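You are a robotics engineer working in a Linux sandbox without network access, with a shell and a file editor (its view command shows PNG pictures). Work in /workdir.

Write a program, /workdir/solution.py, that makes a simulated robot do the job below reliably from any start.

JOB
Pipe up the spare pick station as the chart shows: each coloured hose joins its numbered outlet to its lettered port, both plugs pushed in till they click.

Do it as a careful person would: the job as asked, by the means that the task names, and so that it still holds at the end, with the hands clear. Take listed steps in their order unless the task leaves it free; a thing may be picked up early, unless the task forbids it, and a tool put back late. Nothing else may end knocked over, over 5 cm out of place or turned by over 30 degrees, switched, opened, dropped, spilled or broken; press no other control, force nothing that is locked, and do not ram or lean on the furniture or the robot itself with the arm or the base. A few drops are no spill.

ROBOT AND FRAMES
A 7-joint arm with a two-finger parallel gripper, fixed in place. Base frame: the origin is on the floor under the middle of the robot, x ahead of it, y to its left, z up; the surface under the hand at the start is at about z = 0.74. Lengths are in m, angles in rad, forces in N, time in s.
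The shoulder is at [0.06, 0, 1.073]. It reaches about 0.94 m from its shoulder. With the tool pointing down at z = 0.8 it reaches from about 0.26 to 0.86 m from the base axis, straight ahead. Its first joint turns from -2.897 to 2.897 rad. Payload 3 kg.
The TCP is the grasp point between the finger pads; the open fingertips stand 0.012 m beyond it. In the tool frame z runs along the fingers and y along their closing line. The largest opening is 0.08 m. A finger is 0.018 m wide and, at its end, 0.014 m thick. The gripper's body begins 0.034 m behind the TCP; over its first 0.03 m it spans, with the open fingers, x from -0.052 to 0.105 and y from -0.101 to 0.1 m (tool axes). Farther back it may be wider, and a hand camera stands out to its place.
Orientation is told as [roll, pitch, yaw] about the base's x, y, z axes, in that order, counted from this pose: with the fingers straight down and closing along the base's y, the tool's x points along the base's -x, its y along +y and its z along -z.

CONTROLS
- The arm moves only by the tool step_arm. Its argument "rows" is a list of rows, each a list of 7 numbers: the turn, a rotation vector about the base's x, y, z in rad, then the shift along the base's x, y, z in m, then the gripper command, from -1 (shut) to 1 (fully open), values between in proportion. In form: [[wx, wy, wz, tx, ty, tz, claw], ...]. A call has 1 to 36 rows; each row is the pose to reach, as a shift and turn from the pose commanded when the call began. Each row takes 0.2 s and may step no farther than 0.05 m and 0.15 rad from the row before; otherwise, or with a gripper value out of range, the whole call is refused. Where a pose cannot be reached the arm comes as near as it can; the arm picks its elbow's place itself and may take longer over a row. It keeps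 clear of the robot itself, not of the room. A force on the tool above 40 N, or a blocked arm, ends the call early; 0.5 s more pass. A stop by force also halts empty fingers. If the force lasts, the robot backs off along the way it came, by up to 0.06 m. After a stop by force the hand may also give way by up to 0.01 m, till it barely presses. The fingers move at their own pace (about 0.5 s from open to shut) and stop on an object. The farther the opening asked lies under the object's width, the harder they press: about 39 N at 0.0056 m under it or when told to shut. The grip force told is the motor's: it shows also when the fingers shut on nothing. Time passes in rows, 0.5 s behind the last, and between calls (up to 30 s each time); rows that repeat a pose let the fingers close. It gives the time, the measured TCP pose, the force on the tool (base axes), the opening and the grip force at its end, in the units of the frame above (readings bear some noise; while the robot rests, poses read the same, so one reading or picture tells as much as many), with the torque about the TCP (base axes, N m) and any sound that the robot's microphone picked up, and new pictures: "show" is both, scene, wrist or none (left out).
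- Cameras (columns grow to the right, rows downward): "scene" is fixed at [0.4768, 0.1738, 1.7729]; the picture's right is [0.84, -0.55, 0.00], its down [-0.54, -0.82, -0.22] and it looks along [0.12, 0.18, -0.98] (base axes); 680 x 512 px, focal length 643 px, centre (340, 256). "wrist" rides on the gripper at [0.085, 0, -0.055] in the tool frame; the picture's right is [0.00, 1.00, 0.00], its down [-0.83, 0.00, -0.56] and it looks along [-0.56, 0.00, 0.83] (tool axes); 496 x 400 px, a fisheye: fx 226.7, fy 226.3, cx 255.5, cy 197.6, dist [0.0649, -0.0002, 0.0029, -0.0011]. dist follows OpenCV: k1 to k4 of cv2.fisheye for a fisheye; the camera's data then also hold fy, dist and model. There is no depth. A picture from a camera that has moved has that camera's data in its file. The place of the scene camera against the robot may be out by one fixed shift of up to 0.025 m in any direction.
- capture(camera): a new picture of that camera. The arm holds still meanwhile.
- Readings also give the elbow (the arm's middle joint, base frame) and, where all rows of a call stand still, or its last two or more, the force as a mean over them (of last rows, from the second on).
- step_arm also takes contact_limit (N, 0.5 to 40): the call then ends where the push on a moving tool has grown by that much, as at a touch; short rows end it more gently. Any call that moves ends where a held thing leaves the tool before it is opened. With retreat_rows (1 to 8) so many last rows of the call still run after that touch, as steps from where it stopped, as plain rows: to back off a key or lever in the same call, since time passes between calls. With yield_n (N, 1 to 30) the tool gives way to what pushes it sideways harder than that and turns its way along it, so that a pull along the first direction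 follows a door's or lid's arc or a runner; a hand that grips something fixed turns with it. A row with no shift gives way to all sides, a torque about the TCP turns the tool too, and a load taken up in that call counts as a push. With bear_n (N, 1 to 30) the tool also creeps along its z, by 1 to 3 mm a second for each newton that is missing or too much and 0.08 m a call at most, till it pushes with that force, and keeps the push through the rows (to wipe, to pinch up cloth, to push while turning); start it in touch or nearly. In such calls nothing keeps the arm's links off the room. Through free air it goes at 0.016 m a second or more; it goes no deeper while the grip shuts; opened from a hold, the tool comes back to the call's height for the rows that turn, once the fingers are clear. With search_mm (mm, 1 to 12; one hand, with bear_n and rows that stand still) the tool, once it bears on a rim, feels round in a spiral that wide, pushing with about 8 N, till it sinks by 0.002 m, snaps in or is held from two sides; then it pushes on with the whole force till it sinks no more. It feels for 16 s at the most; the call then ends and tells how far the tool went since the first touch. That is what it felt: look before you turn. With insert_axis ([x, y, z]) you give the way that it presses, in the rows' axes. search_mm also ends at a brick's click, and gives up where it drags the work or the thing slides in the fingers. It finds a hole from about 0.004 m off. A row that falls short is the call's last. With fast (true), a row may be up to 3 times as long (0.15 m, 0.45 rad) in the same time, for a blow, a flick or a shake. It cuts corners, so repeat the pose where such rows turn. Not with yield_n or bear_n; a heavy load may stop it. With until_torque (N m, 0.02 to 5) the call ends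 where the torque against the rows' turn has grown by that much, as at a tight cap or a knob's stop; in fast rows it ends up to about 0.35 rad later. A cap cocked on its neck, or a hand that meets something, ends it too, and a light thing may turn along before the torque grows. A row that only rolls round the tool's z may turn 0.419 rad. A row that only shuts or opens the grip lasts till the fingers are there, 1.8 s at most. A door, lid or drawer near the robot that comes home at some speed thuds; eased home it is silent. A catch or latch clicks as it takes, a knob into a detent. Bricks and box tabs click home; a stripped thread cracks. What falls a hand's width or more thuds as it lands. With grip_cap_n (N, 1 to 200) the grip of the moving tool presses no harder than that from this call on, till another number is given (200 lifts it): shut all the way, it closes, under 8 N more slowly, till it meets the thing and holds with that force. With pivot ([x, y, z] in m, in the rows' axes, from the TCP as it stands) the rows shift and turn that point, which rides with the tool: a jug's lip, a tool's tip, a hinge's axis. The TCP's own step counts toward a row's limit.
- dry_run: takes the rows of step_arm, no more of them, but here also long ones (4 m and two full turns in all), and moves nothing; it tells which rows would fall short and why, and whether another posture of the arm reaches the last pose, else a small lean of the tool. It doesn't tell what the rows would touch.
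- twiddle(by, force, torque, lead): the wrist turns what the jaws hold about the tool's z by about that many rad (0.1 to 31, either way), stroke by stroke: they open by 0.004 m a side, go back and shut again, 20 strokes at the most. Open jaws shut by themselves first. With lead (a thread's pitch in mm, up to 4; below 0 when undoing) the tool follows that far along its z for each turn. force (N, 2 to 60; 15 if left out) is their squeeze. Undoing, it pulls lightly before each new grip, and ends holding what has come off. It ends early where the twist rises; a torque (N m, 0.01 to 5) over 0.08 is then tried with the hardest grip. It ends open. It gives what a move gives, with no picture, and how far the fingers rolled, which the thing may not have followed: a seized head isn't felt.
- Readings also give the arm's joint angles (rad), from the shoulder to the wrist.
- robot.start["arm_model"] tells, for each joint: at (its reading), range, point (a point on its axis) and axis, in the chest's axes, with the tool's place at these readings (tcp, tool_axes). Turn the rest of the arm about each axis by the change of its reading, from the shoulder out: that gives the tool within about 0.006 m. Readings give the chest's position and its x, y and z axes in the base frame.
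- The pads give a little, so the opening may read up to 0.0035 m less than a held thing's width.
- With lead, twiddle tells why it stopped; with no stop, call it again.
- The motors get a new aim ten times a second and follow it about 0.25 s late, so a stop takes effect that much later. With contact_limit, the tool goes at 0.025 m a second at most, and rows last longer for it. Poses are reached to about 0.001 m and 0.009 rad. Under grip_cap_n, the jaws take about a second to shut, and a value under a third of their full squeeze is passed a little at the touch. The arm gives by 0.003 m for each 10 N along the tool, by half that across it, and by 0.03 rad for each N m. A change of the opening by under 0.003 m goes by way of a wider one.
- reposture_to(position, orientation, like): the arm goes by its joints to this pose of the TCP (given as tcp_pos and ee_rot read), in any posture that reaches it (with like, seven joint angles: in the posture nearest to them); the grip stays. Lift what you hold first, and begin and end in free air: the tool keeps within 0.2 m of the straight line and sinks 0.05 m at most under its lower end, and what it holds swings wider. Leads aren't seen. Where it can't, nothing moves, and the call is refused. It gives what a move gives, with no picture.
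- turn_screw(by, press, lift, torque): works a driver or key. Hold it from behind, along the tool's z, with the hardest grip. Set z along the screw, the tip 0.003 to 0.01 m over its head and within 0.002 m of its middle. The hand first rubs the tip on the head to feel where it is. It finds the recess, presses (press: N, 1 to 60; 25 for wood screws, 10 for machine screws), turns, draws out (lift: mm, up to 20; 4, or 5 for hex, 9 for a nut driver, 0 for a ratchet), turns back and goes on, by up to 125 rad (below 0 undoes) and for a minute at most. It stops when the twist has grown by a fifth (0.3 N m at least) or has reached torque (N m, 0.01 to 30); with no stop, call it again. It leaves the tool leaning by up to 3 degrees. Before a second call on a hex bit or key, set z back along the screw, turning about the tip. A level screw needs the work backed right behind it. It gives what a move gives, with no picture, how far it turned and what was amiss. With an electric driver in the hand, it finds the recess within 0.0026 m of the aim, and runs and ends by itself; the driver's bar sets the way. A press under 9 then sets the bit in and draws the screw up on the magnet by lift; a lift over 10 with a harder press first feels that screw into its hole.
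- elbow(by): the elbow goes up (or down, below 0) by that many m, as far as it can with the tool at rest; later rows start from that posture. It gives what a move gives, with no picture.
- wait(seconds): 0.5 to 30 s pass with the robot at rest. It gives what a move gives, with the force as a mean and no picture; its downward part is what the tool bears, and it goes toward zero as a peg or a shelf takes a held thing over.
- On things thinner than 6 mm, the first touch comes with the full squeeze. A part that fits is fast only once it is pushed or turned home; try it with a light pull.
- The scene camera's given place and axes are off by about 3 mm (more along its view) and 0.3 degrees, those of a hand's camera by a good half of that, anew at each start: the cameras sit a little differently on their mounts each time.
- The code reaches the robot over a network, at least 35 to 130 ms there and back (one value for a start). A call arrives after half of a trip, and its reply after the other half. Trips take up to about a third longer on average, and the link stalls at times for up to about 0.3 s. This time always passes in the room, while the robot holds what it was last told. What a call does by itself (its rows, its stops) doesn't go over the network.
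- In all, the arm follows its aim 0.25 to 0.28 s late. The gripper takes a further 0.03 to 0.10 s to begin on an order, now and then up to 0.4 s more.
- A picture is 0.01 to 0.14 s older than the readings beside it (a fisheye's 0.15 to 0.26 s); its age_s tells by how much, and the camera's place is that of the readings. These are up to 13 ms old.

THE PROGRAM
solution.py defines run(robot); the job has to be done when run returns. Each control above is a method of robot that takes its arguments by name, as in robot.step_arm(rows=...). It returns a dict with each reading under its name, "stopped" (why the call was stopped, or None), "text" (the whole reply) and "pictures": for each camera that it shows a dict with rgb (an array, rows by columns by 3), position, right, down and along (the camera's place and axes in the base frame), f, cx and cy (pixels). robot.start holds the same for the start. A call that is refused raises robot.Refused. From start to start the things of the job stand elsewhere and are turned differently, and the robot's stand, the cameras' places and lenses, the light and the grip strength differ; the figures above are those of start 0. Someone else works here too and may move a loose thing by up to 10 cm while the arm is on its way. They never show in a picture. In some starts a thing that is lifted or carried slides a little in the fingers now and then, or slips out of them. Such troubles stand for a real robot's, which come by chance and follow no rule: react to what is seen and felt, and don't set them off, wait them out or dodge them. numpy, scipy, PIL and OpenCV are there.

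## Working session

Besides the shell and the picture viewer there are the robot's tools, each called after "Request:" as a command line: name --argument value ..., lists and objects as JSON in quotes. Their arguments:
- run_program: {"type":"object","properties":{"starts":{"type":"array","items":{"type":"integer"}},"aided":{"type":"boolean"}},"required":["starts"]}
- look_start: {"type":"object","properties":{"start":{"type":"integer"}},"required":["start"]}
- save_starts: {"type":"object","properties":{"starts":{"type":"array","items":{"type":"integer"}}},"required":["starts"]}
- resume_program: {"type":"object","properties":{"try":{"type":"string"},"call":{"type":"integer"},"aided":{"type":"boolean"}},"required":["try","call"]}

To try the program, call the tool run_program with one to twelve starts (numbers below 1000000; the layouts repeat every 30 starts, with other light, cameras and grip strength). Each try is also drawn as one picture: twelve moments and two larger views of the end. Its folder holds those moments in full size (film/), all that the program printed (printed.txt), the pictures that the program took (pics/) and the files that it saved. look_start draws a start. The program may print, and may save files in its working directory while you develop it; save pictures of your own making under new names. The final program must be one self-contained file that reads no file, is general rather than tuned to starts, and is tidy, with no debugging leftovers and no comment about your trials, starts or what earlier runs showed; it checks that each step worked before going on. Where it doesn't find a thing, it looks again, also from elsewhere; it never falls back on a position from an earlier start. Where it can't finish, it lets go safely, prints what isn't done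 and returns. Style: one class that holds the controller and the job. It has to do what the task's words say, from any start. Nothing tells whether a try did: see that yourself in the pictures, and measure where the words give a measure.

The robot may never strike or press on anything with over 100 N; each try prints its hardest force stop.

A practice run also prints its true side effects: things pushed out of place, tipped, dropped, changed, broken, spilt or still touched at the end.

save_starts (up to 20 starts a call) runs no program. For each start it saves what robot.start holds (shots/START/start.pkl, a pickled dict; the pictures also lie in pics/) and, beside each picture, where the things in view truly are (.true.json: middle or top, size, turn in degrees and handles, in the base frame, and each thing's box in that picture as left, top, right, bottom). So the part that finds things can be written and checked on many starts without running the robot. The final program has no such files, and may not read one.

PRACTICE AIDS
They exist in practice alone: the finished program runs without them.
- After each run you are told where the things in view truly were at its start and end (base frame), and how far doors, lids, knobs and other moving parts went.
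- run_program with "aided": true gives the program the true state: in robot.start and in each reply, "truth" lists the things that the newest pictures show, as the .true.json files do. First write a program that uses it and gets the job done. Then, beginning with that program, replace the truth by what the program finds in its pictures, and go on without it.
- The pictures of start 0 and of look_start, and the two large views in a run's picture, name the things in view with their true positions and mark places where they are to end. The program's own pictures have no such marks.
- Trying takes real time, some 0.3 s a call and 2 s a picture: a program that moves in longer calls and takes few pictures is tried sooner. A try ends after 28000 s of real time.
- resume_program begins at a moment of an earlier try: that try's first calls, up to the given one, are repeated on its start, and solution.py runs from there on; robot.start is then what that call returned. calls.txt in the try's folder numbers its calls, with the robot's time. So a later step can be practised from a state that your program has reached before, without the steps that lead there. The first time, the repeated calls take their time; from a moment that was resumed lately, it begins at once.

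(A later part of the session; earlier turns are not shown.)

```bash
cd /workdir; sed -n 1,480p core.py
```

```text
"""Pipes up the pick station: five hoses, each from its outlet to its port."""
import itertools

import cv2
import numpy as np
from scipy.optimize import least_squares
from scipy.spatial.transform import Rotation

# The station in its own frame: u to the right, v toward the chart, z above the floor.
LABEL_Z = 0.7502
SOCKETS = {
    "1": (-0.080, 0.05, 0.7993), "2": (-0.040, 0.05, 0.7993), "3": (0.0, 0.05, 0.7993),
    "4": (0.040, 0.05, 0.7993), "5": (0.080, 0.05, 0.7993),
    "A": (-0.130, -0.05, 0.7972), "B": (-0.075, -0.05, 0.7972), "C": (0.0, -0.05, 0.7911),
    "D": (0.070, -0.05, 0.7932), "E": (0.110, -0.05, 0.7932),
}
HOLES = np.array(list(SOCKETS.values()))
LABELS = np.array([(u, v - 0.033, LABEL_Z) for u, v, _ in HOLES])

TABLE_Z = 0.740
# What the hand has to keep clear of, in the same frame: (u from, u to, v from, v to, top).
FIXTURES = [
    (-0.370, 0.900, -0.165, 0.600, TABLE_Z), (-0.165, 0.165, -0.103, 0.106, 0.750),
    (-0.105, 0.105, 0.033, 0.095, 0.786), (-0.122, 0.122, 0.042, 0.058, 0.776),
    (-0.146, -0.035, -0.066, -0.034, 0.785), (-0.015, 0.035, -0.066, -0.034, 0.777),
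    (0.055, 0.148, -0.066, -0.034, 0.779), (-0.900, -0.395, -0.300, 0.600, 0.778),
    (-0.900, -0.470, -0.200, 0.600, 0.850), (0.440, 0.900, -0.165, 0.000, 0.792),
    (0.460, 0.900, 0.000, 0.600, 0.850),
]
CHART_FOOT, CHART_SLOPE, CHART_TOP = 0.22, 0.5, 1.01

# The hand in the tool frame: (half width, outline in x and z). The fingers are added by their opening.
HAND_PARTS = [
    (0.101, [(-0.021, -0.034), (0.021, -0.034), (0.030, -0.107), (-0.030, -0.107)]),
    (0.012, [(-0.030, -0.046), (-0.052, -0.046), (-0.052, -0.086), (-0.030, -0.086)]),
    (0.014, [(0.073, -0.063), (0.097, -0.047), (0.112, -0.070), (0.088, -0.087)]),
    (0.045, [(-0.045, -0.107), (0.045, -0.107), (0.060, -0.300), (-0.060, -0.300)]),
]
FINGER_CORNER = np.array([0.009, 0.0, 0.012])
FINGER_OUTLINE = [(-0.009, 0.012), (0.009, 0.012), (0.009, -0.034), (-0.009, -0.034)]

# A plug along its axis, measured from the middle of its coloured body: (from, to, radius).
NOSE, BODY, COLLAR = (0.010, 0.022, 0.003), (-0.010, 0.010, 0.0062), (-0.017, -0.010, 0.0045)
LYING_Z = TABLE_Z + 0.006
TINTS = {"blue": (-0.63, -0.01, 0.64), "red": (0.75, -0.35, -0.40),
         "green": (-0.40, 0.52, -0.12), "yellow": (0.52, 0.31, -0.83)}

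SLANT = np.radians(44)
CHART = {"blue": "1B", "red": "2A", "green": "E3", "yellow": "D4", "black": "5C"}
LEANS = {"1": 45, "2": 45, "A": 320, "B": 315, "D": 285, "E": 300, "3": 45, "4": 45, "5": 45, "C": 290}
SURVEYS = [(0.24, 0.03), (-0.24, 0.03), (0.10, 0.13), (0.20, -0.08), (-0.20, -0.08), (-0.10, 0.13)]
ATTEMPTS = 7
MAP_CELL = 0.001
MAP_US, MAP_VS = np.arange(-0.46, 0.52, MAP_CELL), np.arange(-0.22, 0.40, MAP_CELL)
ON_TABLE = ((MAP_US > -0.365) & (MAP_US < 0.43) & (MAP_VS > -0.16)[:, None]
            & ((abs(MAP_US) > 0.17) | (abs(MAP_VS) > 0.11)[:, None]))
TRAILS = {"1": 190, "2": 160, "D": 15, "E": -5, "5": -30}
GRIP = 0.0075
AJAR = 0.019
TRAIL = 0.21
HANG = 0.065
TOUCHDOWN = 0.265
CRUISE_Z = 1.0
PROBES = sorted(((0.0018 * (i + j % 2 / 2), 0.0016 * j) for i in range(-4, 4) for j in (-1, 0, 1)),
                key=lambda probe: np.hypot(probe[0] - 0.0001, 2.5 * probe[1]))[:18]
YAW_MIDDLE = np.radians(20)

UP = np.array([0.0, 0.0, 1.0])
SHOULDER = np.array([0.06, 0.0, 1.073])
TOOL_DOWN = np.diag([-1.0, 1.0, -1.0])
CAMERA_AT = np.array([0.085, 0.0, -0.055])
CAMERA_ALONG = np.array([-0.56, 0.0, 0.828])


def unit(v):
    v = np.asarray(v, float)
    return v / np.maximum(np.linalg.norm(v, axis=-1, keepdims=True), 1e-12)


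def turn(vector):
    return Rotation.from_rotvec(vector).as_matrix()


def turn_between(first, second):
    return Rotation.from_matrix(second @ first.T).as_rotvec()


def heading(angle):
    return np.array([np.cos(angle), np.sin(angle), 0.0])


def tool_axes(yaw, tilt):
    """Fingers down, then tipped toward the heading yaw; the camera is on the side away from it."""
    return turn([0, 0, yaw]) @ turn([0, -tilt, 0]) @ TOOL_DOWN


def wrap(angle):
    return (angle + np.pi) % (2 * np.pi) - np.pi


def bearing(place):
    """The direction in which a place lies from the shoulder."""
    return np.arctan2(place[1], place[0] - SHOULDER[0])


def yaw_and_tilt(place, axes):
    """A tool pose as a yaw within the wrist's range, followed by a rotation vector that tips the fingers."""
    rotation = axes @ TOOL_DOWN
    *_, z, w = Rotation.from_matrix(rotation).as_quat()
    middle = bearing(place) + YAW_MIDDLE
    yaw = middle + wrap(2 * np.arctan2(z, w) - middle)
    return yaw, turn_between(np.eye(3), turn(-yaw * UP) @ rotation)


def yaw_margin(place, axes):
    """How far a pose is from the yaw at which the wrist has to go round the other way."""
    return np.pi - abs(yaw_and_tilt(place, axes)[0] - bearing(place) - YAW_MIDDLE)


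def upright(place, axes, height):
    """The pose over a place with the fingers straight down, drawn in as far as the arm's length asks."""
    reach = 0.088 + np.sqrt(0.69 ** 2 - (height - 0.866) ** 2)
    spot = (place - SHOULDER) * [1, 1, 0]
    spot = SHOULDER + spot * min(1.0, reach / np.linalg.norm(spot))
    yaw = np.clip(yaw_and_tilt(place, axes)[0], bearing(place) - 1.95, bearing(place) + 3.52)
    return np.r_[spot[:2], height], turn(yaw * UP) @ TOOL_DOWN


def sidelong(place, axes):
    """A tipped pose swung away from pointing outward, to where the wrist can follow the tipping."""
    return turn(max(1.48 + bearing(place) - yaw_and_tilt(place, axes)[0], 0) * UP) @ axes


def shell(outline, left, right, gap=0.006):
    """Points all over the rim of an outline in x and z, drawn out along y."""
    corners = np.array(outline)
    rim = np.vstack([np.linspace(a, b, 2 + int(np.linalg.norm(b - a) / gap))
                     for a, b in zip(corners, np.roll(corners, -1, 0))])
    return np.array([(x, y, z) for y in np.linspace(left, right, 2 + int(abs(right - left) / gap)) for x, z in rim])


HAND = np.vstack([shell(outline, -half, half) for half, outline in HAND_PARTS])
FINGER = shell(FINGER_OUTLINE, 0, 0.014, 0.003)
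FINGER[:, 1] *= np.interp(FINGER[:, 2], [-0.022, -0.006], [1.86, 1.0])


def project(view, points):
    """Pixel places of points in the base frame; those behind the camera land outside the picture."""
    c = (np.asarray(points, float) - view["position"]) @ view["axes"].T
    if view["dist"] is None:
        scale = 1.0 / np.maximum(c[..., 2], 1e-4)
    else:
        radius = np.maximum(np.hypot(c[..., 0], c[..., 1]), 1e-9)
        angle = np.minimum(np.arctan2(radius, c[..., 2]), 1.9)
        scale = angle * np.polyval([*view["dist"][::-1], 1.0], angle ** 2) / radius
    return c[..., :2] * scale[..., None] * view["focal"] + view["centre"]


def sample(view, points, image=None):
    """The picture's values at a grid of points."""
    pixels = project(view, points).astype(np.float32)
    source = view["rgb"] if image is None else image
    return cv2.remap(source, pixels[..., 0], pixels[..., 1], cv2.INTER_LINEAR)


def grid(origin, across, along, xs, ys):
    return origin + xs[None, :, None] * across + ys[:, None, None] * along


def peak(score):
    """Column and row of a score map's top, to a fraction of a cell; None if it lies on the rim."""
    j, i = np.unravel_index(score.argmax(), score.shape)
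    if not (0 < i < score.shape[1] - 1 and 0 < j < score.shape[0] - 1):
        return None
    shift = [0.5 * (a - c) / min(a - 2 * b + c, -1e-9) for a, b, c in (score[j, i - 1:i + 2], score[j - 1:j + 2, i])]
    return np.array([i, j]) + shift


def paint(patch, colour, cell):
    """How much of each pixel (0 to 1) is of a hose's colour; cell is a pixel's size in m."""
    if colour == "black":
        bright = patch.max(2) + 2
        size = 2 * int(0.011 / cell) + 1
        ground = cv2.morphologyEx(cv2.blur(bright, (size // 5, size // 5)), cv2.MORPH_CLOSE, np.ones((size, size)))
        return np.clip((0.92 - bright / ground) / 0.6, 0, 1)
    shade = np.log(patch + 4)
    chroma = shade - shade.mean(2, keepdims=True)
    tint = np.array(TINTS[colour], np.float32)
    strength = chroma @ tint / np.linalg.norm(tint)
    likeness = strength / (np.linalg.norm(chroma, axis=2) + 1e-3)
    return np.clip(strength / np.linalg.norm(tint), 0, 1) * np.clip((likeness - 0.8) / 0.12, 0, 1)


class PipeUp:
    def __init__(self, robot):
        self.robot = robot
        self.now = robot.start
        self.aim = (self.position, self.axes)
        self.opening = 0.08
        self.mount_error = np.zeros(6)
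        self.origin = None
        self.frame = None
        self.seated = {}
        self.clutter = np.zeros(ON_TABLE.shape, np.uint8)
        self.room_maps = [np.ones(ON_TABLE.shape)] * 2
        self.held = None
        self.clicked = False
        self.failed_grasps = []

    # ------------------------------------------------------------------ motion

    @property
    def position(self):
        return np.array(self.now["tcp_pos"], float)

    @property
    def axes(self):
        return Rotation.from_euler("xyz", self.now["ee_rot"]).as_matrix() @ TOOL_DOWN

    @property
    def force(self):
        return np.array(self.now.get("mean force", self.now["ft_force"]), float)

    def rows(self, poses):
        start, start_axes = self.aim
        claw = float(np.clip(self.opening / 0.04 - 1, -1, 1))
        rows, last = [], np.zeros(3)
        for place, axes in poses:
            short = turn_between(start_axes, axes)
            last = min(short, short - 2 * np.pi * unit(short), key=lambda vector: np.linalg.norm(vector - last))
            rows.append([*last.tolist(), *(place - start).tolist(), claw])
        return rows

    def send(self, poses, **options):
        """One call of step_arm through the given poses. Tells whether it ran to its end."""
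        self.step(poses, **options)
        self.aim = poses[-1]
        free = np.linalg.norm(self.force) < 2.5
        if free and not self.now["stopped"] and np.linalg.norm(self.position - self.aim[0]) > 0.002:
            self.step([self.aim])
        arrived = not self.now["stopped"] and not (free and np.linalg.norm(self.position - self.aim[0]) > 0.015)
        if free or self.now["stopped"]:
            self.aim = (self.position, self.axes)
        return arrived

    def step(self, poses, **options):
        self.now = self.robot.step_arm(rows=self.rows(poses), **options)
        self.clicked |= "snap" in str(self.now.get("heard"))

    def path(self, waypoints, step, swing):
        """Poses through the waypoints that never turn the wrist past its end stop."""
        poses, place = [], self.aim[0]
        yaw, tilt = yaw_and_tilt(*self.aim)
        for goal, goal_axes in waypoints:
            goal_yaw, goal_tilt = yaw_and_tilt(goal, goal_axes)
            angle = np.hypot(goal_yaw - yaw, np.linalg.norm(goal_tilt - tilt))
            count = int(np.ceil(max(np.linalg.norm(goal - place) / step, angle / swing) - 1e-6))
            for k in np.linspace(0, 1, count + 1)[1:]:
                axes = turn((yaw + k * (goal_yaw - yaw)) * UP) @ turn(tilt + k * (goal_tilt - tilt)) @ TOOL_DOWN
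                poses.append((place + k * (goal - place), axes))
            place, yaw, tilt = goal, goal_yaw, goal_tilt
        return poses or [self.aim]

    def reaches(self, waypoints):
        return "would fall short" not in self.robot.dry_run(rows=self.rows(self.path(waypoints, 0.3, 0.6)[:36]))

    def follow(self, waypoints, step=0.034, swing=0.11, rest=0, **options):
        poses = self.path(waypoints, step, swing)
        poses += [poses[-1]] * rest
        return all(self.send(poses[k:k + 24], **options) for k in range(0, len(poses), 24))

    def go(self, place, axes=None, **options):
        return self.follow([(np.asarray(place, float), self.aim[1] if axes is None else axes)], **options)

    def set_opening(self, opening, rows=3, **options):
        self.opening = opening
        self.send([self.aim] * rows, **options)

    def over(self, place, axes, near=0.1):
        """Waypoints to a pose; a long way or a wide turn is made upright, at a height that clears the hoses."""
        start, start_axes = self.aim
        swing = abs(yaw_and_tilt(start, start_axes)[0] - yaw_and_tilt(place, axes)[0])
        if np.linalg.norm((place - start)[:2]) < near and swing < 0.7:
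            return [(place, axes)]
        height = max(start[2], place[2], CRUISE_Z)
        return [(np.r_[start[:2], max(start[2], 0.93)], start_axes), upright(start, start_axes, height),
                upright(place, axes, height), (np.r_[place[:2], max(place[2], 0.93)], axes), (place, axes)]

    def straighten(self):
        """Rises and brings a swung-out elbow or a flipped wrist back to the plain posture."""
        joints = self.now["joint angles"]
        if abs(joints[2]) < 0.45 and abs(joints[4]) < 1.2 and joints[5] > 0:
            return
        self.go(np.r_[self.aim[0][:2], max(self.aim[0][2], CRUISE_Z + 0.04)])
        place, axes = upright(*self.aim, self.aim[0][2])
        like = [bearing(place), 0.2, 0.0, 2.0, 0.0, 0.9, bearing(place) - yaw_and_tilt(place, axes)[0]]
        try:
            self.now = self.robot.reposture_to(
                position=place.tolist(), like=[float(angle) for angle in like],
                orientation=Rotation.from_matrix(axes @ TOOL_DOWN).as_euler("xyz").tolist())
            self.aim = (self.position, self.axes)
        except self.robot.Refused:
            self.debug("refused")

    def clearance(self, place, axes, opening, floor=TABLE_Z):
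        """How near the hand at this pose comes to anything rigid; the fingers may go down to the floor given."""
        boxes = FIXTURES + [(u - 0.008, u + 0.008, v - 0.008, v + 0.008, z) for u, v, z in HOLES]
        boxes += [(u - 0.005, u + 0.005, v - 0.005, v + 0.005, z + 0.028) for u, v, z in map(SOCKETS.get, self.seated)]
        finger = FINGER + [0, opening / 2, 0]
        points = self.to_station(place + np.vstack([HAND, finger, finger * [1, -1, 1]]) @ axes.T)
        u, v, z = points.T
        gaps = [np.maximum((CHART_FOOT + CHART_SLOPE * (z - TABLE_Z) - v) / np.hypot(1, CHART_SLOPE), z - CHART_TOP).min()]
        for left, right, front, back, top in boxes:
            outside = np.array([np.maximum(left - u, u - right), np.maximum(front - v, v - back), z - top])
            gap = np.linalg.norm(np.maximum(outside, 0), axis=0) + np.minimum(outside.max(0), 0)
            gaps.append(gap[:len(HAND) if top <= floor else None].min())
        return min(gaps)

    # ----------------------------------------------------------------- cameras

    def view_of(self, picture):
        axes = Rotation.from_matrix([picture["right"], picture["down"], picture["along"]]).as_matrix()
        fisheye = picture.get("model") == "fisheye"
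        rgb = np.asarray(picture["rgb"], np.float32)
        shade = np.log(rgb[rgb.min(2) >= np.median(rgb.min(2))] + 4)
        cast = np.exp(np.median(shade - shade.mean(1, keepdims=True), axis=0))
        view = {"rgb": rgb / cast, "given": (np.array(picture["position"], float), axes),
                "focal": np.array([picture["f"], picture.get("fy", picture["f"])], float),
                "centre": np.array([picture["cx"], picture["cy"]], float),
                "dist": np.array(picture["dist"], float) if fisheye else None,
                "tool": (self.position, self.axes), "width": self.now["gripper_width"]}
        return self.remount(view, self.mount_error if fisheye else np.zeros(6))

    @staticmethod
    def remount(view, error):
        place, axes = view["given"]
        return {**view, "position": place + axes.T @ error[:3], "axes": turn(error[3:]) @ axes}

    def look(self, camera="wrist"):
        return self.view_of(self.robot.capture(camera=camera)["pictures"][camera])

    def look_at(self, target, distance, yaw, tilt):
        axes = tool_axes(yaw, tilt)
        self.go(target - axes @ (CAMERA_ALONG * distance + CAMERA_AT), axes, rest=2)
        return self.look()

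    # ----------------------------------------------------------------- station

    def to_base(self, points):
        return self.origin + np.asarray(points, float) @ self.frame.T

    def to_station(self, points):
        return (np.asarray(points, float) - self.origin) @ self.frame

    @staticmethod
    def spot_station(view):
        """Where the pattern of ten white labels fits the picture best: score (0 to 1), x, y, yaw."""
        cell = 0.002
        xs, ys = np.arange(0.0, 1.0, cell), np.arange(-0.7, 0.8, cell)
        shade = np.log(sample(view, grid(UP * LABEL_Z, heading(0), heading(np.pi / 2), xs, ys)).min(2) + 12)
        radius = np.hypot(*np.mgrid[-9:10, -9:10]) * cell
        label, ground = (radius >= 0.006) & (radius <= 0.0105), (radius >= 0.0145) & (radius <= 0.018)
        kernel = (label / label.sum() - ground / ground.sum()).astype(np.float32)
        response = np.clip(cv2.filter2D(shade, -1, kernel) / 0.6, -0.5, 1.0)
        best = (-1.0, 0.0, 0.0, 0.0)
        for yaw in np.radians(np.arange(-179.0, 180.0, 2.0)):
            offsets = np.rint(LABELS @ turn([0, 0, yaw]).T / cell).astype(int)
            score = sum(np.roll(response, (-dy, -dx), (0, 1)) for dx, dy, _ in offsets) / len(offsets)
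            j, i = np.unravel_index(score.argmax(), score.shape)
            best = max(best, (float(score[j, i]), xs[i], ys[j], yaw))
        return best

    def sight_mark(self, view, mark, is_label, reach):
        """The pixel at which a label or a socket's hole near the station point mark is seen, or None."""
        cell = 0.0004
        half = 34 if is_label else 16
        y, x = np.mgrid[-half:half + 1, -half:half + 1] * cell
        if is_label:
            size = np.maximum(abs(x), abs(y))
            bright, dark = (size > 0.009) & (size <= 0.011), (size > 0.011) & (size < 0.013)
        else:
            size = np.hypot(x, y)
            bright, dark = (size > 0.0035) & (size < 0.0058), size < 0.003
        kernel = (bright / bright.sum() - dark / dark.sum()).astype(np.float32)
        margin = int(reach / cell)
        steps = np.arange(-half - margin, half + margin + 1) * cell
        centre = self.to_base(mark)
        patch = sample(view, grid(centre, self.frame[:, 0], self.frame[:, 1], steps, steps)).mean(2)
        score = cv2.matchTemplate(patch, kernel, cv2.TM_CCORR)
        top = peak(score)
        if top is None or patch.min() < 1 or score.max() < 0.25 * patch.mean():
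            return None
        return project(view, centre + self.frame[:, :2] @ (top - margin) * cell)

    def fit_station(self, views):
        """Fits the station's place and the hand camera's mounting error to the labels and holes seen."""
        marks = np.vstack([LABELS, HOLES])
        state = np.r_[self.origin, np.arctan2(self.frame[1, 0], self.frame[0, 0]), self.mount_error]
        for reach in (0.008, 0.004, 0.003):
            seen = []
            for view in views:
                mounted = self.remount(view, state[4:])
                pixels = {k: self.sight_mark(mounted, mark, k < len(LABELS), reach) for k, mark in enumerate(marks)}
                pixels = {k: pixel for k, pixel in pixels.items() if pixel is not None}
                if pixels:
                    seen.append((view, marks[list(pixels)], np.array(list(pixels.values()))))

            def misfit(x):
                errors = [project(self.remount(view, x[4:]), x[:3] + points @ turn([0, 0, x[3]]).T) - pixels
                          for view, points, pixels in seen]
                return np.concatenate([*map(np.ravel, errors), 0.3 * x[4:] / 0.003, [0.3 * x[2] / 0.001]])

            fit = least_squares(misfit, state, loss="cauchy", f_scale=0.4, x_scale=0.001)
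            state = fit.x
            self.origin, self.frame = state[:3], turn([0, 0, state[3]])
        self.mount_error = state[4:]
        return int((np.linalg.norm(fit.fun[:-7].reshape(-1, 2), axis=1) < 0.8).sum())

    def find_station(self):
        views = [self.view_of(picture) for picture in self.now["pictures"].values()]
        _, x, y, yaw = max(map(self.spot_station, views))
        self.origin, self.frame = np.array([x, y, 0.0]), turn([0, 0, yaw])
        ahead = np.arctan2(y, x - 0.06)
        first = self.look_at(self.to_base([0, 0, 0.77]), 0.28, ahead, -0.3)
        _, x, y, yaw = self.spot_station(first)
        self.origin, self.frame = np.array([x, y, 0.0]), turn([0, 0, yaw])
        views = [first]
        for u, distance, twist, tilt in ((0.05, 0.21, -1.2, -0.2), (0, 0.18, 0.0, 0.1), (0, 0.18, 0.8, -0.3), (0, 0.21, 2.0, 0.0)):
            views.append(self.look_at(self.to_base([u, 0, 0.77]), distance, ahead + twist, tilt))
        return self.fit_station(views)

    # ------------------------------------------------------------------- plugs

    def table_map(self, view, colour, height):
        """Where a colour is seen on a level plane, leaving out the part of the picture that the fingers are in."""
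        points = grid(self.to_base([0, 0, height]), self.frame[:, 0], self.frame[:, 1], MAP_US, MAP_VS)
        place, axes = view["tool"]
        clear = project(view, points)[..., 1] < project(view, place + axes @ FINGER_CORNER)[1] - 5
        return np.float32(paint(sample(view, points), colour, MAP_CELL) * clear)

    def spot_plugs(self, view, colour):
        """Plugs of a colour that seem to lie on the table: (score, middle, axis toward the nose), best first."""
        cover = self.table_map(view, colour, LYING_Z)
        blobs = cv2.GaussianBlur(cover, (0, 0), 4) - cv2.GaussianBlur(cover, (0, 0), 12)
        rows, columns = np.nonzero(ON_TABLE & (blobs > 0.18) & (blobs == cv2.dilate(blobs, np.ones((13, 13)))))
        angles = np.radians(np.arange(0, 360, 6.0))
        along, across = np.meshgrid(np.arange(-32, 26.0), np.arange(-13, 14.0), indexing="ij")
        cos, sin = np.cos(angles)[:, None, None], np.sin(angles)[:, None, None]
        dx, dy = (np.float32(d.reshape(len(angles), -1)) for d in (along * cos - across * sin, along * sin + across * cos))
        side = abs(across)
        body, flanks = (abs(along) <= 8) & (side <= 4), (abs(along) <= 10) & (side >= 9)
        nose, shoulders = (along >= 14) & (side <= 6), (along <= -13) & (side >= 7)
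        found = []
        for row, column in zip(rows, columns):
            seen = cv2.remap(cover, dx + np.float32(column), dy + np.float32(row), cv2.INTER_LINEAR)
            seen = seen.reshape(-1, *along.shape)
            hose = seen[:, :12, 9:18].max(2).mean(1)
            score = (0.7 * seen[:, body].mean(1) + 0.5 * np.minimum(hose, 0.6) - seen[:, flanks].mean(1)
                     - 0.7 * seen[:, nose].mean(1) - 0.5 * seen[:, shoulders].mean(1))
            k = score.argmax()
            middle = self.to_base([MAP_US[column], MAP_VS[row], LYING_Z])
            found.append((float(score[k]), middle, self.frame @ heading(angles[k])))
        return sorted((plug for plug in found if plug[0] > 0.4), key=lambda plug: -plug[0])

    @staticmethod
    def draw_plug(eye, plane, middle, axis):
        """The coloured part of a plug as seen from eye on a square patch; plane is (centre, axes, cell, half)."""
        centre, axes, cell, half = plane
        fine = 3
        canvas = np.zeros((fine * (2 * half + 1),) * 2, np.uint8)
        side = unit(np.cross(axis, axes[2]))
        angles = np.linspace(0, 2 * np.pi, 16, endpoint=False)[:, None]
        ring = np.cos(angles) * side + np.sin(angles) * np.cross(axis, side)
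        level = (eye - middle) @ axis
        for part in sorted((NOSE, BODY, COLLAR), key=lambda part: -max(part[0] - level, level - part[1])):
            rays = (np.vstack([middle + end * axis + part[2] * ring for end in part[:2]]) - eye) @ axes.T
            spots = rays[:, :2] / rays[:, 2:] * np.linalg.norm(centre - eye) / cell
            corners = np.rint(((spots + half) * fine + (fine - 1) / 2) * 16).astype(np.int32)
            cv2.fillConvexPoly(canvas, cv2.convexHull(corners), 255 * (part is BODY), cv2.LINE_8, 4)
        return cv2.resize(np.float32(canvas) / 255, (2 * half + 1,) * 2, interpolation=cv2.INTER_AREA)
```

```bash
cd /workdir; sed -n 481,938p core.py
```

```text
    def fit_plug(self, views, colour, middle, axis, keep_height=False):
        """Fits a plug's pose to its outline in the views: middle, axis and the worst view's likeness (0 to 1)."""
        cell, half = 0.0005, 48
        steps = np.arange(-half, half + 1) * cell
        patches = []
        for view in views:
            ray = unit(middle - view["position"])
            right = unit(np.cross(view["axes"][1], ray))
            axes = np.array([right, np.cross(ray, right), ray])
            cover = np.float32(paint(sample(view, grid(middle, axes[0], axes[1], steps, steps)), colour, cell))
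            patches.append((view["position"], (middle, axes, cell, half), cover))
        side = unit(np.cross(UP, axis))
        top = np.cross(axis, side)

        def pose(x):
            x = x * ([1, 1, 0, 1, 0] if keep_height else 1)
            return middle + x[:3] * 0.001, unit(axis + 0.05 * (x[3] * side + x[4] * top))

        def compare(x, soften, masks):
            pairs = []
            for (eye, plane, cover), mask in zip(patches, masks):
                drawn = cv2.GaussianBlur(self.draw_plug(eye, plane, *pose(x)), (0, 0), np.hypot(soften, 1.2))
                pairs.append((drawn[mask], cv2.GaussianBlur(cover, (0, 0), soften)[mask]))
            return pairs

        def misfit(x, soften, masks):
            errors = [drawn * (drawn @ seen) / (drawn @ drawn + 1e-6) - seen for drawn, seen in compare(x, soften, masks)]
            return np.concatenate([*errors, 0.1 * x[2:]])

        x = np.zeros(5)
        for soften, rim in ((4.0, 27), (1.0, 13)):
            masks = [cv2.dilate(self.draw_plug(eye, plane, *pose(x)), np.ones((rim, rim))) > 0.5 for eye, plane, _ in patches]
            for _ in range(6):
                slopes = np.array([(misfit(x + d, soften, masks) - misfit(x - d, soften, masks)) / 0.8
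                                   for d in 0.4 * np.eye(5)])
                change = -np.linalg.solve(slopes @ slopes.T + 0.01 * np.eye(5), slopes @ misfit(x, soften, masks))
                x = x + np.clip(change, -3, 3)
                if abs(change).max() < 0.08:
                    break
        likeness = min(np.corrcoef(drawn, seen)[0, 1] if min(drawn.std(), seen.std()) > 0.05 else 0.0
                       for drawn, seen in compare(x, 1.0, masks))
        return *pose(x), float(likeness)

    # -------------------------------------------------------------- finding

    def outward(self, degrees):
        """The level direction at this angle in the station's frame: 0 is to the right, 90 toward the chart."""
        return self.frame @ heading(np.radians(degrees))

    def pointing(self, degrees, tilt):
        """Tool axes with the camera toward this direction of the station; a tilt above 0 lowers the camera."""
        return self.frame @ tool_axes(np.radians(degrees + 180), tilt)

    def survey(self, colour, u, v):
        """Takes a picture from above of the table round a place, and notes where hoses of other colours lie."""
        side = 1 if u > 0 else -1
        axes = self.pointing(90 - 90 * side, -0.45)
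        place = self.to_base([u, v, TABLE_Z]) - axes @ (CAMERA_ALONG * 0.32 + CAMERA_AT)
        self.opening = AJAR
        self.straighten()
        self.follow(self.over(place, axes), rest=1)
        view = self.look()
        hoses = {name: np.uint8(self.table_map(view, name, TABLE_Z + 0.003) > (0.4 if name in TINTS else 0.6)) for name in CHART}
        hoses["black"] &= 1 - cv2.dilate(sum(hoses[name] for name in TINTS).clip(0, 1), np.ones((11, 11)))
        taken = sum((hoses[name] for name in CHART if name != colour and name not in self.seated.values()), 0 * hoses[colour])
        fresh = (abs(MAP_US - u - 0.05 * side) < 0.16) & (abs(MAP_VS - v) < 0.25)[:, None]
        self.clutter[fresh] = (ON_TABLE & (taken > 0))[fresh]
        plugs = cv2.morphologyEx(self.clutter, cv2.MORPH_OPEN, cv2.getStructuringElement(cv2.MORPH_ELLIPSE, (9, 9)))
        self.room_maps = [np.minimum(cv2.distanceTransform(1 - things, cv2.DIST_L2, 3) * MAP_CELL, 1)
                          for things in (self.clutter, plugs)]
        return view

    def room(self, points):
        """How near points on the table come to the hoses of other colours, and how near to their plugs."""
        columns, rows = np.rint((self.to_station(points)[:, :2] - [MAP_US[0], MAP_VS[0]]) / MAP_CELL).astype(int).T
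        cells = np.clip(rows, 0, len(MAP_VS) - 1), np.clip(columns, 0, len(MAP_US) - 1)
        return [room_map[cells].min(initial=1.0) for room_map in self.room_maps]

    def loose_plugs(self, colour, side):
        """Yields the loose plugs of a colour as (middle, axis), looking from one place after the other."""
        tried = []
        for u, v in SURVEYS:
            view = self.survey(colour, u * side, v)
            plugs = []
            for _, middle, axis in self.spot_plugs(view, colour)[:6]:
                middle, axis, likeness = self.fit_plug([view], colour, middle, axis, keep_height=True)
                if likeness > 0.72 and all(np.linalg.norm(middle - other) > 0.015 for other in tried):
                    plugs.append((middle, axis))
            self.debug("plugs", colour, u * side, v, [(self.to_station(m)[:2], (a @ self.frame)[:2]) for m, a in plugs])
            for plug in sorted(plugs, key=lambda plug: (min(self.awkwardness(*plug), 1), self.to_station(plug[0])[1])):
                plug = self.measure(colour, *plug)
                if plug is not None:
                    tried.append(plug[0])
                    yield plug

    def awkwardness(self, middle, axis):
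        """How hard it is to take a plug that lies so at a slant: 0 is easy, and from 1 on it is not to be tried."""
        place, axes = self.grasp_pose(middle, axis, SLANT)
        outward = axes[:, 2] @ heading(bearing(place))
        from_hoses, from_plugs = self.finger_room(place, axes)
        return max(np.interp(self.clearance(place, axes, AJAR), [-0.1, 0.003, 0.012], [10, 1, 0]),
                   np.interp(outward, [0.41, 0.57, 1.0], [0, 1, 3]),
                   np.interp(yaw_margin(place, axes), [0, 0.3, 0.5], [2, 1, 0]),
                   np.interp(from_hoses, [0, 0.001, 0.012], [1.5, 0.8, 0]),
                   np.interp(from_plugs, [0, 0.005, 0.02], [2, 1, 0]))

    def finger_room(self, place, axes):
        """How far the tips of the fingers, standing ajar, are from other hoses and from their plugs."""
        tips = [(x, side * (AJAR / 2 + y), 0.012) for x in (-0.008, 0, 0.008) for y in (-0.003, 0.002, 0.007, 0.012)
                for side in (-1, 1)]
        tips = place + np.array(tips) @ axes.T
        return self.room(tips[tips[:, 2] < TABLE_Z + 0.005])[0], self.room(tips[tips[:, 2] < TABLE_Z + 0.013])[1]

    def rank_spots(self, spots):
        """Sorts spots (middle, axis, cost) by how well a plug that lies there can be picked up for plugging."""
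        def cost(spot):
            middle, axis, extra = spot
            u, v, _ = self.to_station(middle + 0.02 * axis)
            from_hoses, from_plugs = self.room(middle + np.outer([-0.018, -0.006, 0.006, 0.018], axis))
            crowded = max(0.02 - from_hoses, 0) / 0.02 + max(0.05 - from_plugs, 0) / 0.02
            awkward = sum(self.awkwardness(middle, turn(spring * UP) @ axis) for spring in (-0.2, 0, 0.2))
            return extra + awkward + crowded + max(-0.12 - v, -0.345 - u, u - 0.40, 0) / 0.015

        return [spot[:2] for spot in sorted(spots, key=cost)]

    def trail_spots(self, socket, wish):
        """Places for the free plug of a hose that hangs from a socket, about in the direction wish."""
        foot = np.r_[self.to_base(SOCKETS[socket])[:2], LYING_Z]
        return self.rank_spots([(foot + TRAIL * self.outward(wish + off), self.outward(wish + off), abs(off) / 60)
                                for off in range(-20, 21, 4)])

    def lane_spots(self, middle, axis):
        """Places beside the station for a plug of a loose hose, with the nose to the front."""
        side = np.sign(self.to_station(middle)[0])
        spots = [(self.to_base([side * u, v, LYING_Z]), self.outward(nose)) for u in np.arange(0.23, 0.37, 0.015)
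                 for v in (-0.10, -0.07, -0.04, 0.0) for nose in (235, 255, 270, 285, 305)]
        return self.rank_spots([(place, nose, np.linalg.norm(place - middle) / 0.2 + 1 - nose @ axis
                                 + (1 - nose @ self.outward(270))) for place, nose in spots])

    # --------------------------------------------------------------- picking

    @staticmethod
    def grasp_pose(middle, axis, slant, flip=False):
        """The tool's pose on a lying plug, with the fingers at the angle slant to the way its nose points."""
        top = unit(UP - axis * axis[2])
        z = np.cos(slant) * axis - np.sin(slant) * top
        x = (np.sin(slant) * axis + np.cos(slant) * top) * (-1 if flip else 1)
        place = middle - GRIP * np.cos(slant) / np.cos(SLANT) * axis + (0.012 * np.sin(slant) + 0.009 * abs(np.cos(slant)) - 0.005) * top
        place[2] = max(place[2], TABLE_Z + 0.001 + 0.012 * abs(z[2]) + 0.009 * abs(x[2]))
        return place, np.column_stack([x, np.cross(z, x), z])

    def measure(self, colour, middle, axis):
        """Looks at a plug from close by, from two sides. Gives its pose, or None if it is not there."""
        axes = upright(middle, tool_axes(np.arctan2(axis[1], axis[0]) + np.pi, 0), CRUISE_Z)[1] @ turn([0, 0.26, 0])
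        ahead = unit(axes[:, 0] * [1, 1, 0])
        self.opening = AJAR
        views = []
        for sideways in (0.055, -0.055):
            stand = np.r_[middle[:2], max(middle[2] + 0.08, 0.845)] - 0.01 * ahead + sideways * axes[:, 1]
            stands = [stand + back * (0.5 * UP - self.outward(90)) for back in np.arange(0, 0.2, 0.02)]
            stand = next((stand for stand in stands if self.clearance(stand, axes, AJAR) > 0.008), stands[-1])
            self.follow(self.over(stand, axes, near=0.16), rest=1)
            views.append(self.look())
        flat = self.fit_plug(views, colour, middle, axis, keep_height=True)
        free = self.fit_plug(views, colour, flat[0], flat[1])
        self.debug("measure", colour, flat, free)
        lifted = (free[0][2] > LYING_Z + 0.0025 or abs(free[1][2]) > 0.16) and free[2] > flat[2]
        middle, axis, likeness = free if lifted else flat
        middle[2] = max(middle[2], TABLE_Z + NOSE[2] - 0.02 * axis[2])
        return (middle, axis) if likeness > 0.8 else None

    def gauge(self, colour):
        """How far the held plug has slid along its axis, by the ends of its coloured body; None if it isn't seen."""
        view = self.look()
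        middle, axis = self.position + self.axes @ self.held[0], self.axes @ self.held[1]
        cell = 0.00025
        lengths = np.arange(-0.030, 0.030, cell)
        facing = unit(view["position"] - middle)
        strip = sample(view, grid(middle + 0.005 * facing, self.axes[:, 1], axis, np.arange(-8, 9) * 0.0004, lengths))
        if colour == "black":
            cover = -np.log(strip.mean((1, 2)) + 8)
        else:
            cover = paint(strip, colour, cell).mean(1)
        ends = np.repeat([-1, 1, 0, 1, -1], [16, 16, 48, 16, 16]) / 32
        score = np.correlate(cover, ends)
        k = score.argmax()
        shift = lengths[k] + (len(ends) - 1) / 2 * cell
        self.debug("gauge", colour, shift, score[k])
        return shift if score[k] > 0.15 else None

    def holds(self):
        return 0.008 < self.now["gripper_width"] < 0.0135

    def grab(self, middle, axis, place, axes):
        """Shuts the fingers on a plug, at the given pose of the tool."""
        self.opening = AJAR
        if (self.follow(self.over(place + 0.04 * UP, axes, near=0.16))
                and self.follow([(place + 0.005 * UP, axes), (place, axes)], step=0.012, rest=1)
                and self.position[2] < place[2] + 0.004 and self.shut(middle, axis)):
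            return True
        self.failed_grasps.append((place, axes))
        return False

    def shut(self, middle, axis):
        self.set_opening(0.0)
        self.held = (self.axes.T @ (middle - self.position) * [1, 0, 1], unit(self.axes.T @ axis * [1, 0, 1]))
        return self.holds()

    def pick(self, colour, middle, axis):
        """Takes a plug at a slant, and grips it anew if it sits too far in or out."""
        place, axes = self.grasp_pose(middle, axis, SLANT)
        gripped = self.grab(middle, axis, place, axes)
        for _ in range(3):
            if not (gripped and self.regauge(colour)):
                break
            if abs(self.grip_error()) < 0.0025:
                return True
            middle = self.position + self.axes @ self.held[0]
            place = self.aim[0] + self.grip_error() * unit(axis * [1, 1, 0])
            self.set_opening(AJAR, rows=2)
            gripped = (self.clearance(place, axes, AJAR) > 0.001 and self.go(place, step=0.005, rest=1)
                       and self.shut(middle, axis))
        self.let_go(0.05 * UP)
        return False

    def grip_error(self):
        """How much farther than is best the held plug stands out of the fingers."""
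        return self.held[0] @ self.held[1] - GRIP

    def regauge(self, colour):
        shift = self.gauge(colour) if self.holds() else None
        if shift is None:
            return False
        self.held = (self.held[0] + shift * self.held[1], self.held[1])
        return True

    def let_go(self, retreat):
        self.set_opening(AJAR, rows=2)
        self.held = None
        self.go(self.aim[0] + retreat, step=0.02)

    def shift_route(self, start, end, nose, loose):
        """Waypoints that move a plug; a loose hose that has to turn far is lifted clear and laid out anew."""
        swing = abs(yaw_and_tilt(*start)[0] - yaw_and_tilt(*end)[0])
        low = [(end[0] + 0.05 * UP, end[1]), (end[0] + 0.01 * UP, end[1])]
        if swing < (1.0 if loose else 2.0):
            return [(start[0] + 0.05 * UP, start[1]), *low]
        if loose:
            above = end[0] - 0.17 * nose
            return [(start[0] + 0.05 * UP, start[1]), upright(*start, 1.02), upright(above, end[1], 1.02),
                    upright(above, end[1], 0.97), *low]
        return None

    def shift_plug(self, middle, axis, goals, loose):
        """Moves a plug that the hand cannot take at a slant to the first of the goals that it can get to."""
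        def grasp(middle, axis, slant, flip, skew, along):
            place, axes = self.grasp_pose(middle + along * axis, turn(skew * UP) @ unit(axis * [1, 1, 0]), slant, flip)
            return place, axes

        def cost(way):
            pose = grasp(middle, axis, *way)
            gap = min(self.clearance(*pose, AJAR), self.finger_room(*pose)[1] - 0.001)
            if gap < 0.001 or yaw_margin(*pose) < 0.3:
                return np.inf
            failures = sum(np.linalg.norm(pose[0] - place) < 0.015 and np.linalg.norm(pose[1] - axes) < 0.3
                           for place, axes in self.failed_grasps)
            return (abs(way[0] - np.pi / 2) + abs(way[2]) + 30 * abs(way[3]) + failures
                    - 100 * min(gap, 0.008) - min(yaw_margin(*pose), 1))

        ways = itertools.product(np.radians([90, 75, 105, 60, 120]), (False, True), (0, -0.25, 0.25), (0, -0.007, 0.007))
        for _, way in sorted(entry for entry in ((cost(way), way) for way in ways) if entry[0] < np.inf)[:30]:
            start = grasp(middle, axis, *way)
            start = start[0] + 0.003 * UP * (self.finger_room(*start)[0] < 0.001), start[1]
            for goal in goals[:12]:
                place, axes = grasp(*goal, *way)
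                end = np.r_[place[:2], max(start[0][2], place[2]) + 0.002], axes
                route = self.shift_route(start, end, goal[1], loose)
                if route and self.clearance(place, axes, AJAR) > 0.004 and yaw_margin(*end) > 0.3:
                    break
            else:
                continue
            if self.reaches(self.over(start[0] + 0.04 * UP, start[1], near=0.16) + [start] + route):
                self.debug("shift", self.to_station(goal[0])[:2], (goal[1] @ self.frame)[:2], np.degrees(way[0]), way[1:], len(route), self.clearance(*start, AJAR), self.awkwardness(*goal))
                if self.grab(middle, axis, *start) and self.follow(route, step=0.025):
                    self.go(end[0], step=0.01)
                self.let_go(0.08 * UP)
                return True
        return False

    # -------------------------------------------------------------- plugging

    def plug_pose(self, socket, lean, held, height):
        """The tool's pose, leaning toward lean, that has a held plug upright with its tip this high over a socket."""
        middle, axis = held
        axes = self.pointing(lean, np.arctan2(axis[0], axis[2]))
        return self.to_base(SOCKETS[socket]) + height * UP - axes @ (middle + NOSE[1] * axis), axes

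    def leans(self, socket, held):
        """The directions in which the hand has room to lean at a socket, the best first."""
        wish = LEANS[socket]
        for lean in sorted(range(wish - 50, wish + 51, 5), key=lambda lean: abs(lean - wish)):
            pose = self.plug_pose(socket, lean, held, -0.012)
            if self.clearance(*pose, AJAR) > 0.002 and yaw_margin(*pose) > 0.3:
                yield lean

    def laying_route(self, socket, lean, trail):
        """Waypoints that lift a hose clear, touch its free plug down in the direction trail and draw it to a socket."""
        place, axes = self.aim
        stage, lean_axes = self.plug_pose(socket, lean, self.held, 0.045)
        swung = sidelong(stage, lean_axes)
        above = self.to_base(SOCKETS[socket]) + TOUCHDOWN * trail + HANG * unit(swung[:, 0] * [1, 1, 0])
        crossing = self.to_station(place)[0] * self.to_station(above)[0] < 0
        height = 1.19 if crossing and self.seated else 1.08 if crossing else 1.01
        return [(place + 0.05 * UP, axes), upright(place, axes, height), upright(above, swung, height),
                upright(above, swung, 1.0), (np.r_[stage[:2], 0.89], swung), (stage, lean_axes)]

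    def tethered_route(self, socket, lean):
        """Waypoints that take a hose's second plug over the other hoses to a socket."""
        place, axes = self.aim
        stage, lean_axes = self.plug_pose(socket, lean, self.held, 0.045)
        inward = unit((self.origin - place) * [1, 1, 0])
        swung = sidelong(stage, lean_axes)
        return [(place + 0.03 * UP, axes), upright(place + 0.09 * inward, axes, 0.94),
                upright(stage + 0.02 * self.outward(lean), swung, 0.955), (np.r_[stage[:2], 0.93], swung),
                (np.r_[stage[:2], 0.905], lean_axes), (stage, lean_axes)]

    def depth(self, socket):
        return SOCKETS[socket][2] - self.to_station(self.position + self.axes @ (self.held[0] + NOSE[1] * self.held[1]))[2]

    def press(self, socket, place, axes):
        """Pushes the held plug down from a pose at a socket's rim, easing off side loads. Tells whether it went in."""
        if not self.go(place + 0.003 * UP, axes, step=0.015, rest=2):
            return False
        idle = self.force
        self.clicked = False
        for reach in (0.004, 0.0075, 0.011, 0.0145, 0.0175, 0.020):
            self.send([(place - reach * UP, axes)] * 3)
            push = self.force - idle
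            self.debug("press", reach, self.depth(socket), push @ self.frame, self.now.get("heard"))
            if self.clicked or self.now["stopped"] or push[2] > 26:
                break
            if push[2] > 7 and self.depth(socket) < 0.003:
                return False
            place[:2] += 0.00015 * push[:2]
        return self.stays(idle)

    def stays(self, idle):
        """Tries the held plug with a light pull."""
        seat = self.position
        ease = np.r_[self.aim[0][:2], seat[2]], self.aim[1]
        self.send([(ease[0] + 0.0028 * UP, ease[1])] * 3)
        pull = (idle - self.force)[2]
        self.debug("pull", pull, self.position[2] - seat[2], self.now.get("heard"))
        fast = pull > 3 and self.position[2] - seat[2] < 0.0015
        if fast:
            self.send([ease] * 2)
        return fast

    def shove(self, socket):
        """Takes a plug that stands in a socket by its collar and pushes on its shoulder. Tells whether it is home."""
        axes = self.aim[1]
        mouth = self.to_base(SOCKETS[socket]) - axes @ FINGER_CORNER
        place = mouth + 0.0285 * UP
        self.set_opening(AJAR, rows=2)
        self.follow([(np.r_[self.aim[0][:2], place[2]], axes), (place, axes)], step=0.01, rest=1)
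        self.set_opening(0.0)
        idle = self.force
        for reach in np.arange(0.005, 0.023, 0.0025):
            self.send([(place - reach * UP, axes)] * 3)
            self.debug("shove", reach, (self.position - mouth)[2], (self.force - idle) @ self.frame, self.now["gripper_width"])
            if self.clicked or self.now["stopped"] or (self.force - idle)[2] > 27:
                break
        home = self.clicked or ((self.force - idle)[2] > 22 and (self.position - mouth)[2] < 0.0205)
        self.send([(np.r_[self.aim[0][:2], self.position[2]], axes)] * 2)
        return home

    def insert(self, colour, socket, lean):
        """Feels for a socket's hole with light touches and pushes the held plug in. Tells whether it found the hole."""
        fresh = False
        for along, across in PROBES:
            if not (fresh or self.regauge(colour)) or self.grip_error() < -0.007:
                return False
            place, axes = self.plug_pose(socket, lean, self.held, 0.0)
            if self.press(socket, place + along * self.outward(lean) + across * self.outward(lean + 90), axes):
                self.debug("insert", socket, along, across, self.depth(socket))
                return True
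            fresh = self.depth(socket) < 0.003
            self.go(np.r_[self.aim[0][:2], place[2] + 0.004], step=0.01)
        return False

    def withdraw(self):
        """Lets go of a plug that stands in a socket and rises clear of the hoses."""
        self.let_go(-0.035 * self.axes[:, 2])
        place, axes = np.r_[self.aim[0][:2], 0.97], self.aim[1]
        swung = sidelong(place, axes)
        rise = [(place - 0.10 * UP, axes)] if np.allclose(swung, axes) else [(place - 0.04 * UP, axes), (place, swung)]
        self.follow([*rise, upright(place, swung, CRUISE_Z)])

    def put_down(self, spots):
        """Lays the held plug on the first spot that the hand can get to, and lets go."""
        here = self.aim
        for spot in spots if self.holds() else []:
            place, axes = self.grasp_pose(*spot, SLANT)
            inward = unit((self.origin - place) * [1, 1, 0])
            route = [(np.r_[here[0][:2], 0.93], here[1]), upright(*here, 0.955),
                     upright(place + 0.09 * inward, axes, 0.94), (place + 0.03 * UP, axes), (place + 0.008 * UP, axes)]
            if self.reaches(route):
                self.follow(route, step=0.03)
                break
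        self.let_go(0.05 * UP)

    def deliver(self, colour, socket, trail):
        """Carries the held plug to a socket and pushes it home; trail is the way to lay a loose hose's other end."""
        for lean in self.leans(socket, self.held):
            route = self.tethered_route(socket, lean) if trail is None else self.laying_route(socket, lean, trail)
            if self.reaches(route + [self.plug_pose(socket, lean, self.held, -0.012)]):
                break
        else:
            self.let_go(0.05 * UP)
            return
        self.debug("lean", lean)
        if self.carry(colour, route) and self.insert(colour, socket, lean):
            if self.clicked or self.shove(socket) or self.shove(socket):
                self.seated[socket] = colour
            self.withdraw()
        else:
            first = CHART[colour][0]
            self.put_down(self.trail_spots(first, TRAILS[first] + 30 * (trail is not None)))

    def advance(self, colour, socket):
        """Does the next thing that brings a loose plug nearer to a socket. Tells whether there was any."""
        first = CHART[colour][0]
        loose = socket == first
        for middle, axis in self.loose_plugs(colour, np.sign(np.cos(np.radians(TRAILS[first])))):
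            start = self.grasp_pose(middle, axis, SLANT)
            awkward = self.awkwardness(middle, axis)
            self.debug("gap", self.clearance(*start, AJAR), awkward)
            trails = self.trail_spots(first, TRAILS[first])
            if awkward < 1 and self.reaches(self.over(start[0] + 0.04 * UP, start[1], near=0.16) + [start]):
                if self.pick(colour, middle, axis):
                    self.deliver(colour, socket, trails[0][1] if loose else None)
                return True
            if self.shift_plug(middle, axis, self.lane_spots(middle, axis) if loose else trails, loose):
                return True
        return False

    def plug_in(self, colour, socket):
        for _ in range(ATTEMPTS):
            if socket in self.seated or not self.advance(colour, socket):
                break
        return socket in self.seated

    def carry(self, colour, route):
        return self.follow(route, step=0.03, rest=1)

    def debug(self, *values):
        pass
```

```bash
cd /workdir; cat dev.py solution.py brief.sh rep.sh show.py idx.py; ls runs | tail -20
```

```text
import sys,pickle,time,numpy as np,traceback
np.set_printoptions(precision=3,suppress=True,linewidth=220)
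import core
from core import *
def fmt(x):
    if isinstance(x,(float,np.floating)): return '%.4f'%x
    if isinstance(x,(list,tuple)): return '('+' '.join(map(fmt,x))+')'
    return str(x)
class Dev(PipeUp):
    def __init__(s,robot):
        s.log=[]; s.f=open('dev.txt','w'); s.g=open('calls_dev.txt','w'); s.tag=''; s.T=[]; s.keys=set(robot.start)|{'mean force','truth'}; super().__init__(robot)
    def note(s,*a): print('%6.1f'%s.now['time_s'],*map(fmt,a),file=s.f,flush=True)
    def debug(s,*a):
        if a[0]=='measure':
            out=[]
            for m,ax,lk in a[2:]:
                t=s.near(a[1],m)
                e=None if t is None else ((m+0.0025*ax-t['centre'])@np.c_[unit(ax*[1,1,0]),np.cross(UP,unit(ax*[1,1,0])),UP]*1000).round(1)
                out+=['| err',e,'yaw %.1f'%((np.degrees(np.arctan2(ax[1],ax[0]))-t['yaw'])%180-90) if t else '','z %.4f pitch %.1f lk %.2f'%(m[2],np.degrees(np.arcsin(ax[2])),lk)]
            s.note('measure',a[1],*out); return
        if a[0]=='press':
            s.pr=getattr(s,'pr',[])+['%.0f/%.1f%s%s'%(a[1]*1000,a[2]*1000,a[3].round().astype(int),a[4] or '')]; return
        if getattr(s,'pr',None): pr=s.pr; s.pr=[]; s.note('press',*pr)
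        if a[0]=='gauge':
            m=s.position+s.axes@s.held[0]; t=s.near(a[1],m)
            if t:
                ax=s.axes@s.held[1]; e=(t['centre']-m-0.0025*ax)@np.c_[ax,s.axes[:,1],np.cross(ax,s.axes[:,1])]*1000
                a=(*a,'true shift',e.round(1),'w',s.now['gripper_width'],'tilt',t.get('tilt'))
        s.note(*a)
    def near(s,col,m):
        T=[t for t in s.T if t['name']==col+' hose plug']
        return min(T,key=lambda t:np.linalg.norm(t['centre']-m)) if T else None
    def send(s,poses,**o):
        r=super().send(poses,**o); n=s.now
        err=np.linalg.norm(s.position-poses[-1][0]); ang=np.linalg.norm(turn_between(poses[-1][1],s.axes))
        print('%6.1f'%n['time_s'],len(poses),s.to_station(s.position) if s.origin is not None else '','F',n.get('mean force',n['ft_force']),'w',n['gripper_width'],'q',np.round(n['joint angles'],2),o,file=s.g,flush=True)
        if n['stopped']: s.note('   STOP',n['stopped'][:110])
        elif not r or ang>0.03: s.note('   SHORT',err,ang,np.round(n['joint angles'],2),''); print(n['text'],file=s.g)
        if 'heard' in n: s.note('   HEARD',n['heard'])
        return r
    def reaches(s,w):
        r=s.robot.dry_run(rows=s.rows(s.path(w,0.3,0.6)[:36]))
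        if 'would fall short' in r: s.note('   dry',len(s.path(w,0.3,0.6)),r['would fall short'][:110])
        return 'would fall short' not in r
    def look(s,camera='wrist',tag=None):
        r=s.robot.capture(camera=camera); s.T=r.get('truth') or []
        v=s.view_of(r['pictures'][camera])
        s.log.append({**v,'rgb':v['rgb'].clip(0,255).astype(np.uint8),'cam':camera,'tag':'%s %.0f'%(tag or sys._getframe(1).f_code.co_name,s.now['time_s']),'t':s.now['time_s'],'truth':s.T,'held':s.held,'origin':s.origin,'frame':s.frame,'seated':dict(s.seated)}); return v
    def st(s,t=''):
        o=s.now; s.note(t,o['tcp_pos'],'err',(s.position-s.aim[0])*1000,turn_between(s.aim[1],s.axes).round(3),'F',o.get('mean force',o['ft_force']),'w',o['gripper_width'],o['grasp_force'],'q',np.round(o['joint angles'],2))
    def save(s): pickle.dump(s.log,open('log.pkl','wb'))
    def carry(s,colour,route):
        P=[]
        parts=[route[:3],route[3:4],[((route[3][0]+route[4][0])/2,turn(turn_between(route[3][1],route[4][1])/2)@route[3][1])],route[4:5],route[5:]] if colour=='black' and colour not in s.seated.values() else [route]
        for part in parts:
            r=super().carry(colour,part)
            s.look('scene','carry')
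            P+=[(s.to_station(s.position).round(3) if len(parts)>1 else '',[s.to_station(t['centre']).round(3) for t in s.T if t['name']==colour+' hose plug' and np.linalg.norm(t['centre']-s.position)>0.03])]
            if not r: break
        s.note('  carry',r,*P)
        return r
import sys; sys.path.insert(0,'/workdir')
from dev import *
def run(robot):
    a=Dev(robot)
    try: job(a,robot)
    except Exception: a.note(traceback.format_exc()[-400:])
    finally: a.save()
def job(a,robot):
    a.note(a.find_station(),a.origin,a.mount_error)
    for s in LEANS:
        col=next(c for c in CHART if s in CHART[c])
        a.note('=====',col,s)
        if not a.plug_in(col,s): break
    a.note('seated',''.join(a.seated))
    a.look('scene')
#!/bin/bash
./rep.sh $1 ${2:-140} "${3:-.}" | grep -v "^ *[0-9.]* \(pull\|lean\|gauge\|insert\|shove\)\|()$\|press.*snap$" | grep -v "measure.*lk .9[3-9]" | sed 's/^ *\([0-9]*\)\.[0-9] /\1 /'
#!/bin/bash
# rep.sh RUN [width] [from-pattern]
for d in /workdir/runs/$1*; do echo "== $d"; grep -v "it sank and\|HEARD snap" $d/dev.txt | sed 's/(1 is at the shoulder)//; s/; another posture.*//; s/  */ /g; s/\([0-9]\.[0-9][0-9][0-9]\)[0-9]/\1/g; s/| err.*| err/err/; s/ 0\./ ./g; s/\[0\./[./g; s/-0\./-./g' | awk -v p="${3:-.}" '$0~p{f=1} f' | cut -c1-${2:-150}; done
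import sys,pickle,cv2,glob
from mont import mont
# show.py run cam cols crop(x0,y0,x1,y1) scale [idx...]
run=glob.glob('runs/%s*'%sys.argv[1])[0]
L=[p for p in pickle.load(open(run+'/log.pkl','rb')) if p['cam']==sys.argv[2]]
cols=int(sys.argv[3]); x0,y0,x1,y1=map(int,sys.argv[4].split(',')); sc=float(sys.argv[5])
idx=[int(x) for x in sys.argv[6:]] or range(len(L))
ims=[]
for k in idx:
    i=cv2.resize(cv2.cvtColor(L[k]['rgb'].astype('uint8'),cv2.COLOR_RGB2BGR)[y0:y1,x0:x1],None,fx=sc,fy=sc,interpolation=cv2.INTER_CUBIC)
    cv2.putText(i,'%d %s'%(k,L[k].get('tag','')),(4,16),0,0.55,(0,255,255),1); ims.append(i)
mont(ims,cols,'v/%s.png'%('a' if sys.argv[2]=='scene' else 'b')); print(len(L))
import pickle,sys,glob
L=pickle.load(open(glob.glob('/workdir/runs/%s*'%sys.argv[1])[0]+'/log.pkl','rb'))
print(' '.join('%d:%s'%(k,p['tag'].replace(' ','')) for k,p in enumerate([p for p in L if p['cam']==sys.argv[2]]) if float(sys.argv[3])<p['t']<float(sys.argv[4])))
017_start21
018_start21
019_start21
020_start21
021_start21
022_start21
023_start21
024_start0
024_start21
025_start0
025_start12
025_start8
026_start0
026_start12
026_start3
026_start8
027_start0
027_start12
027_start3
027_start8
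```

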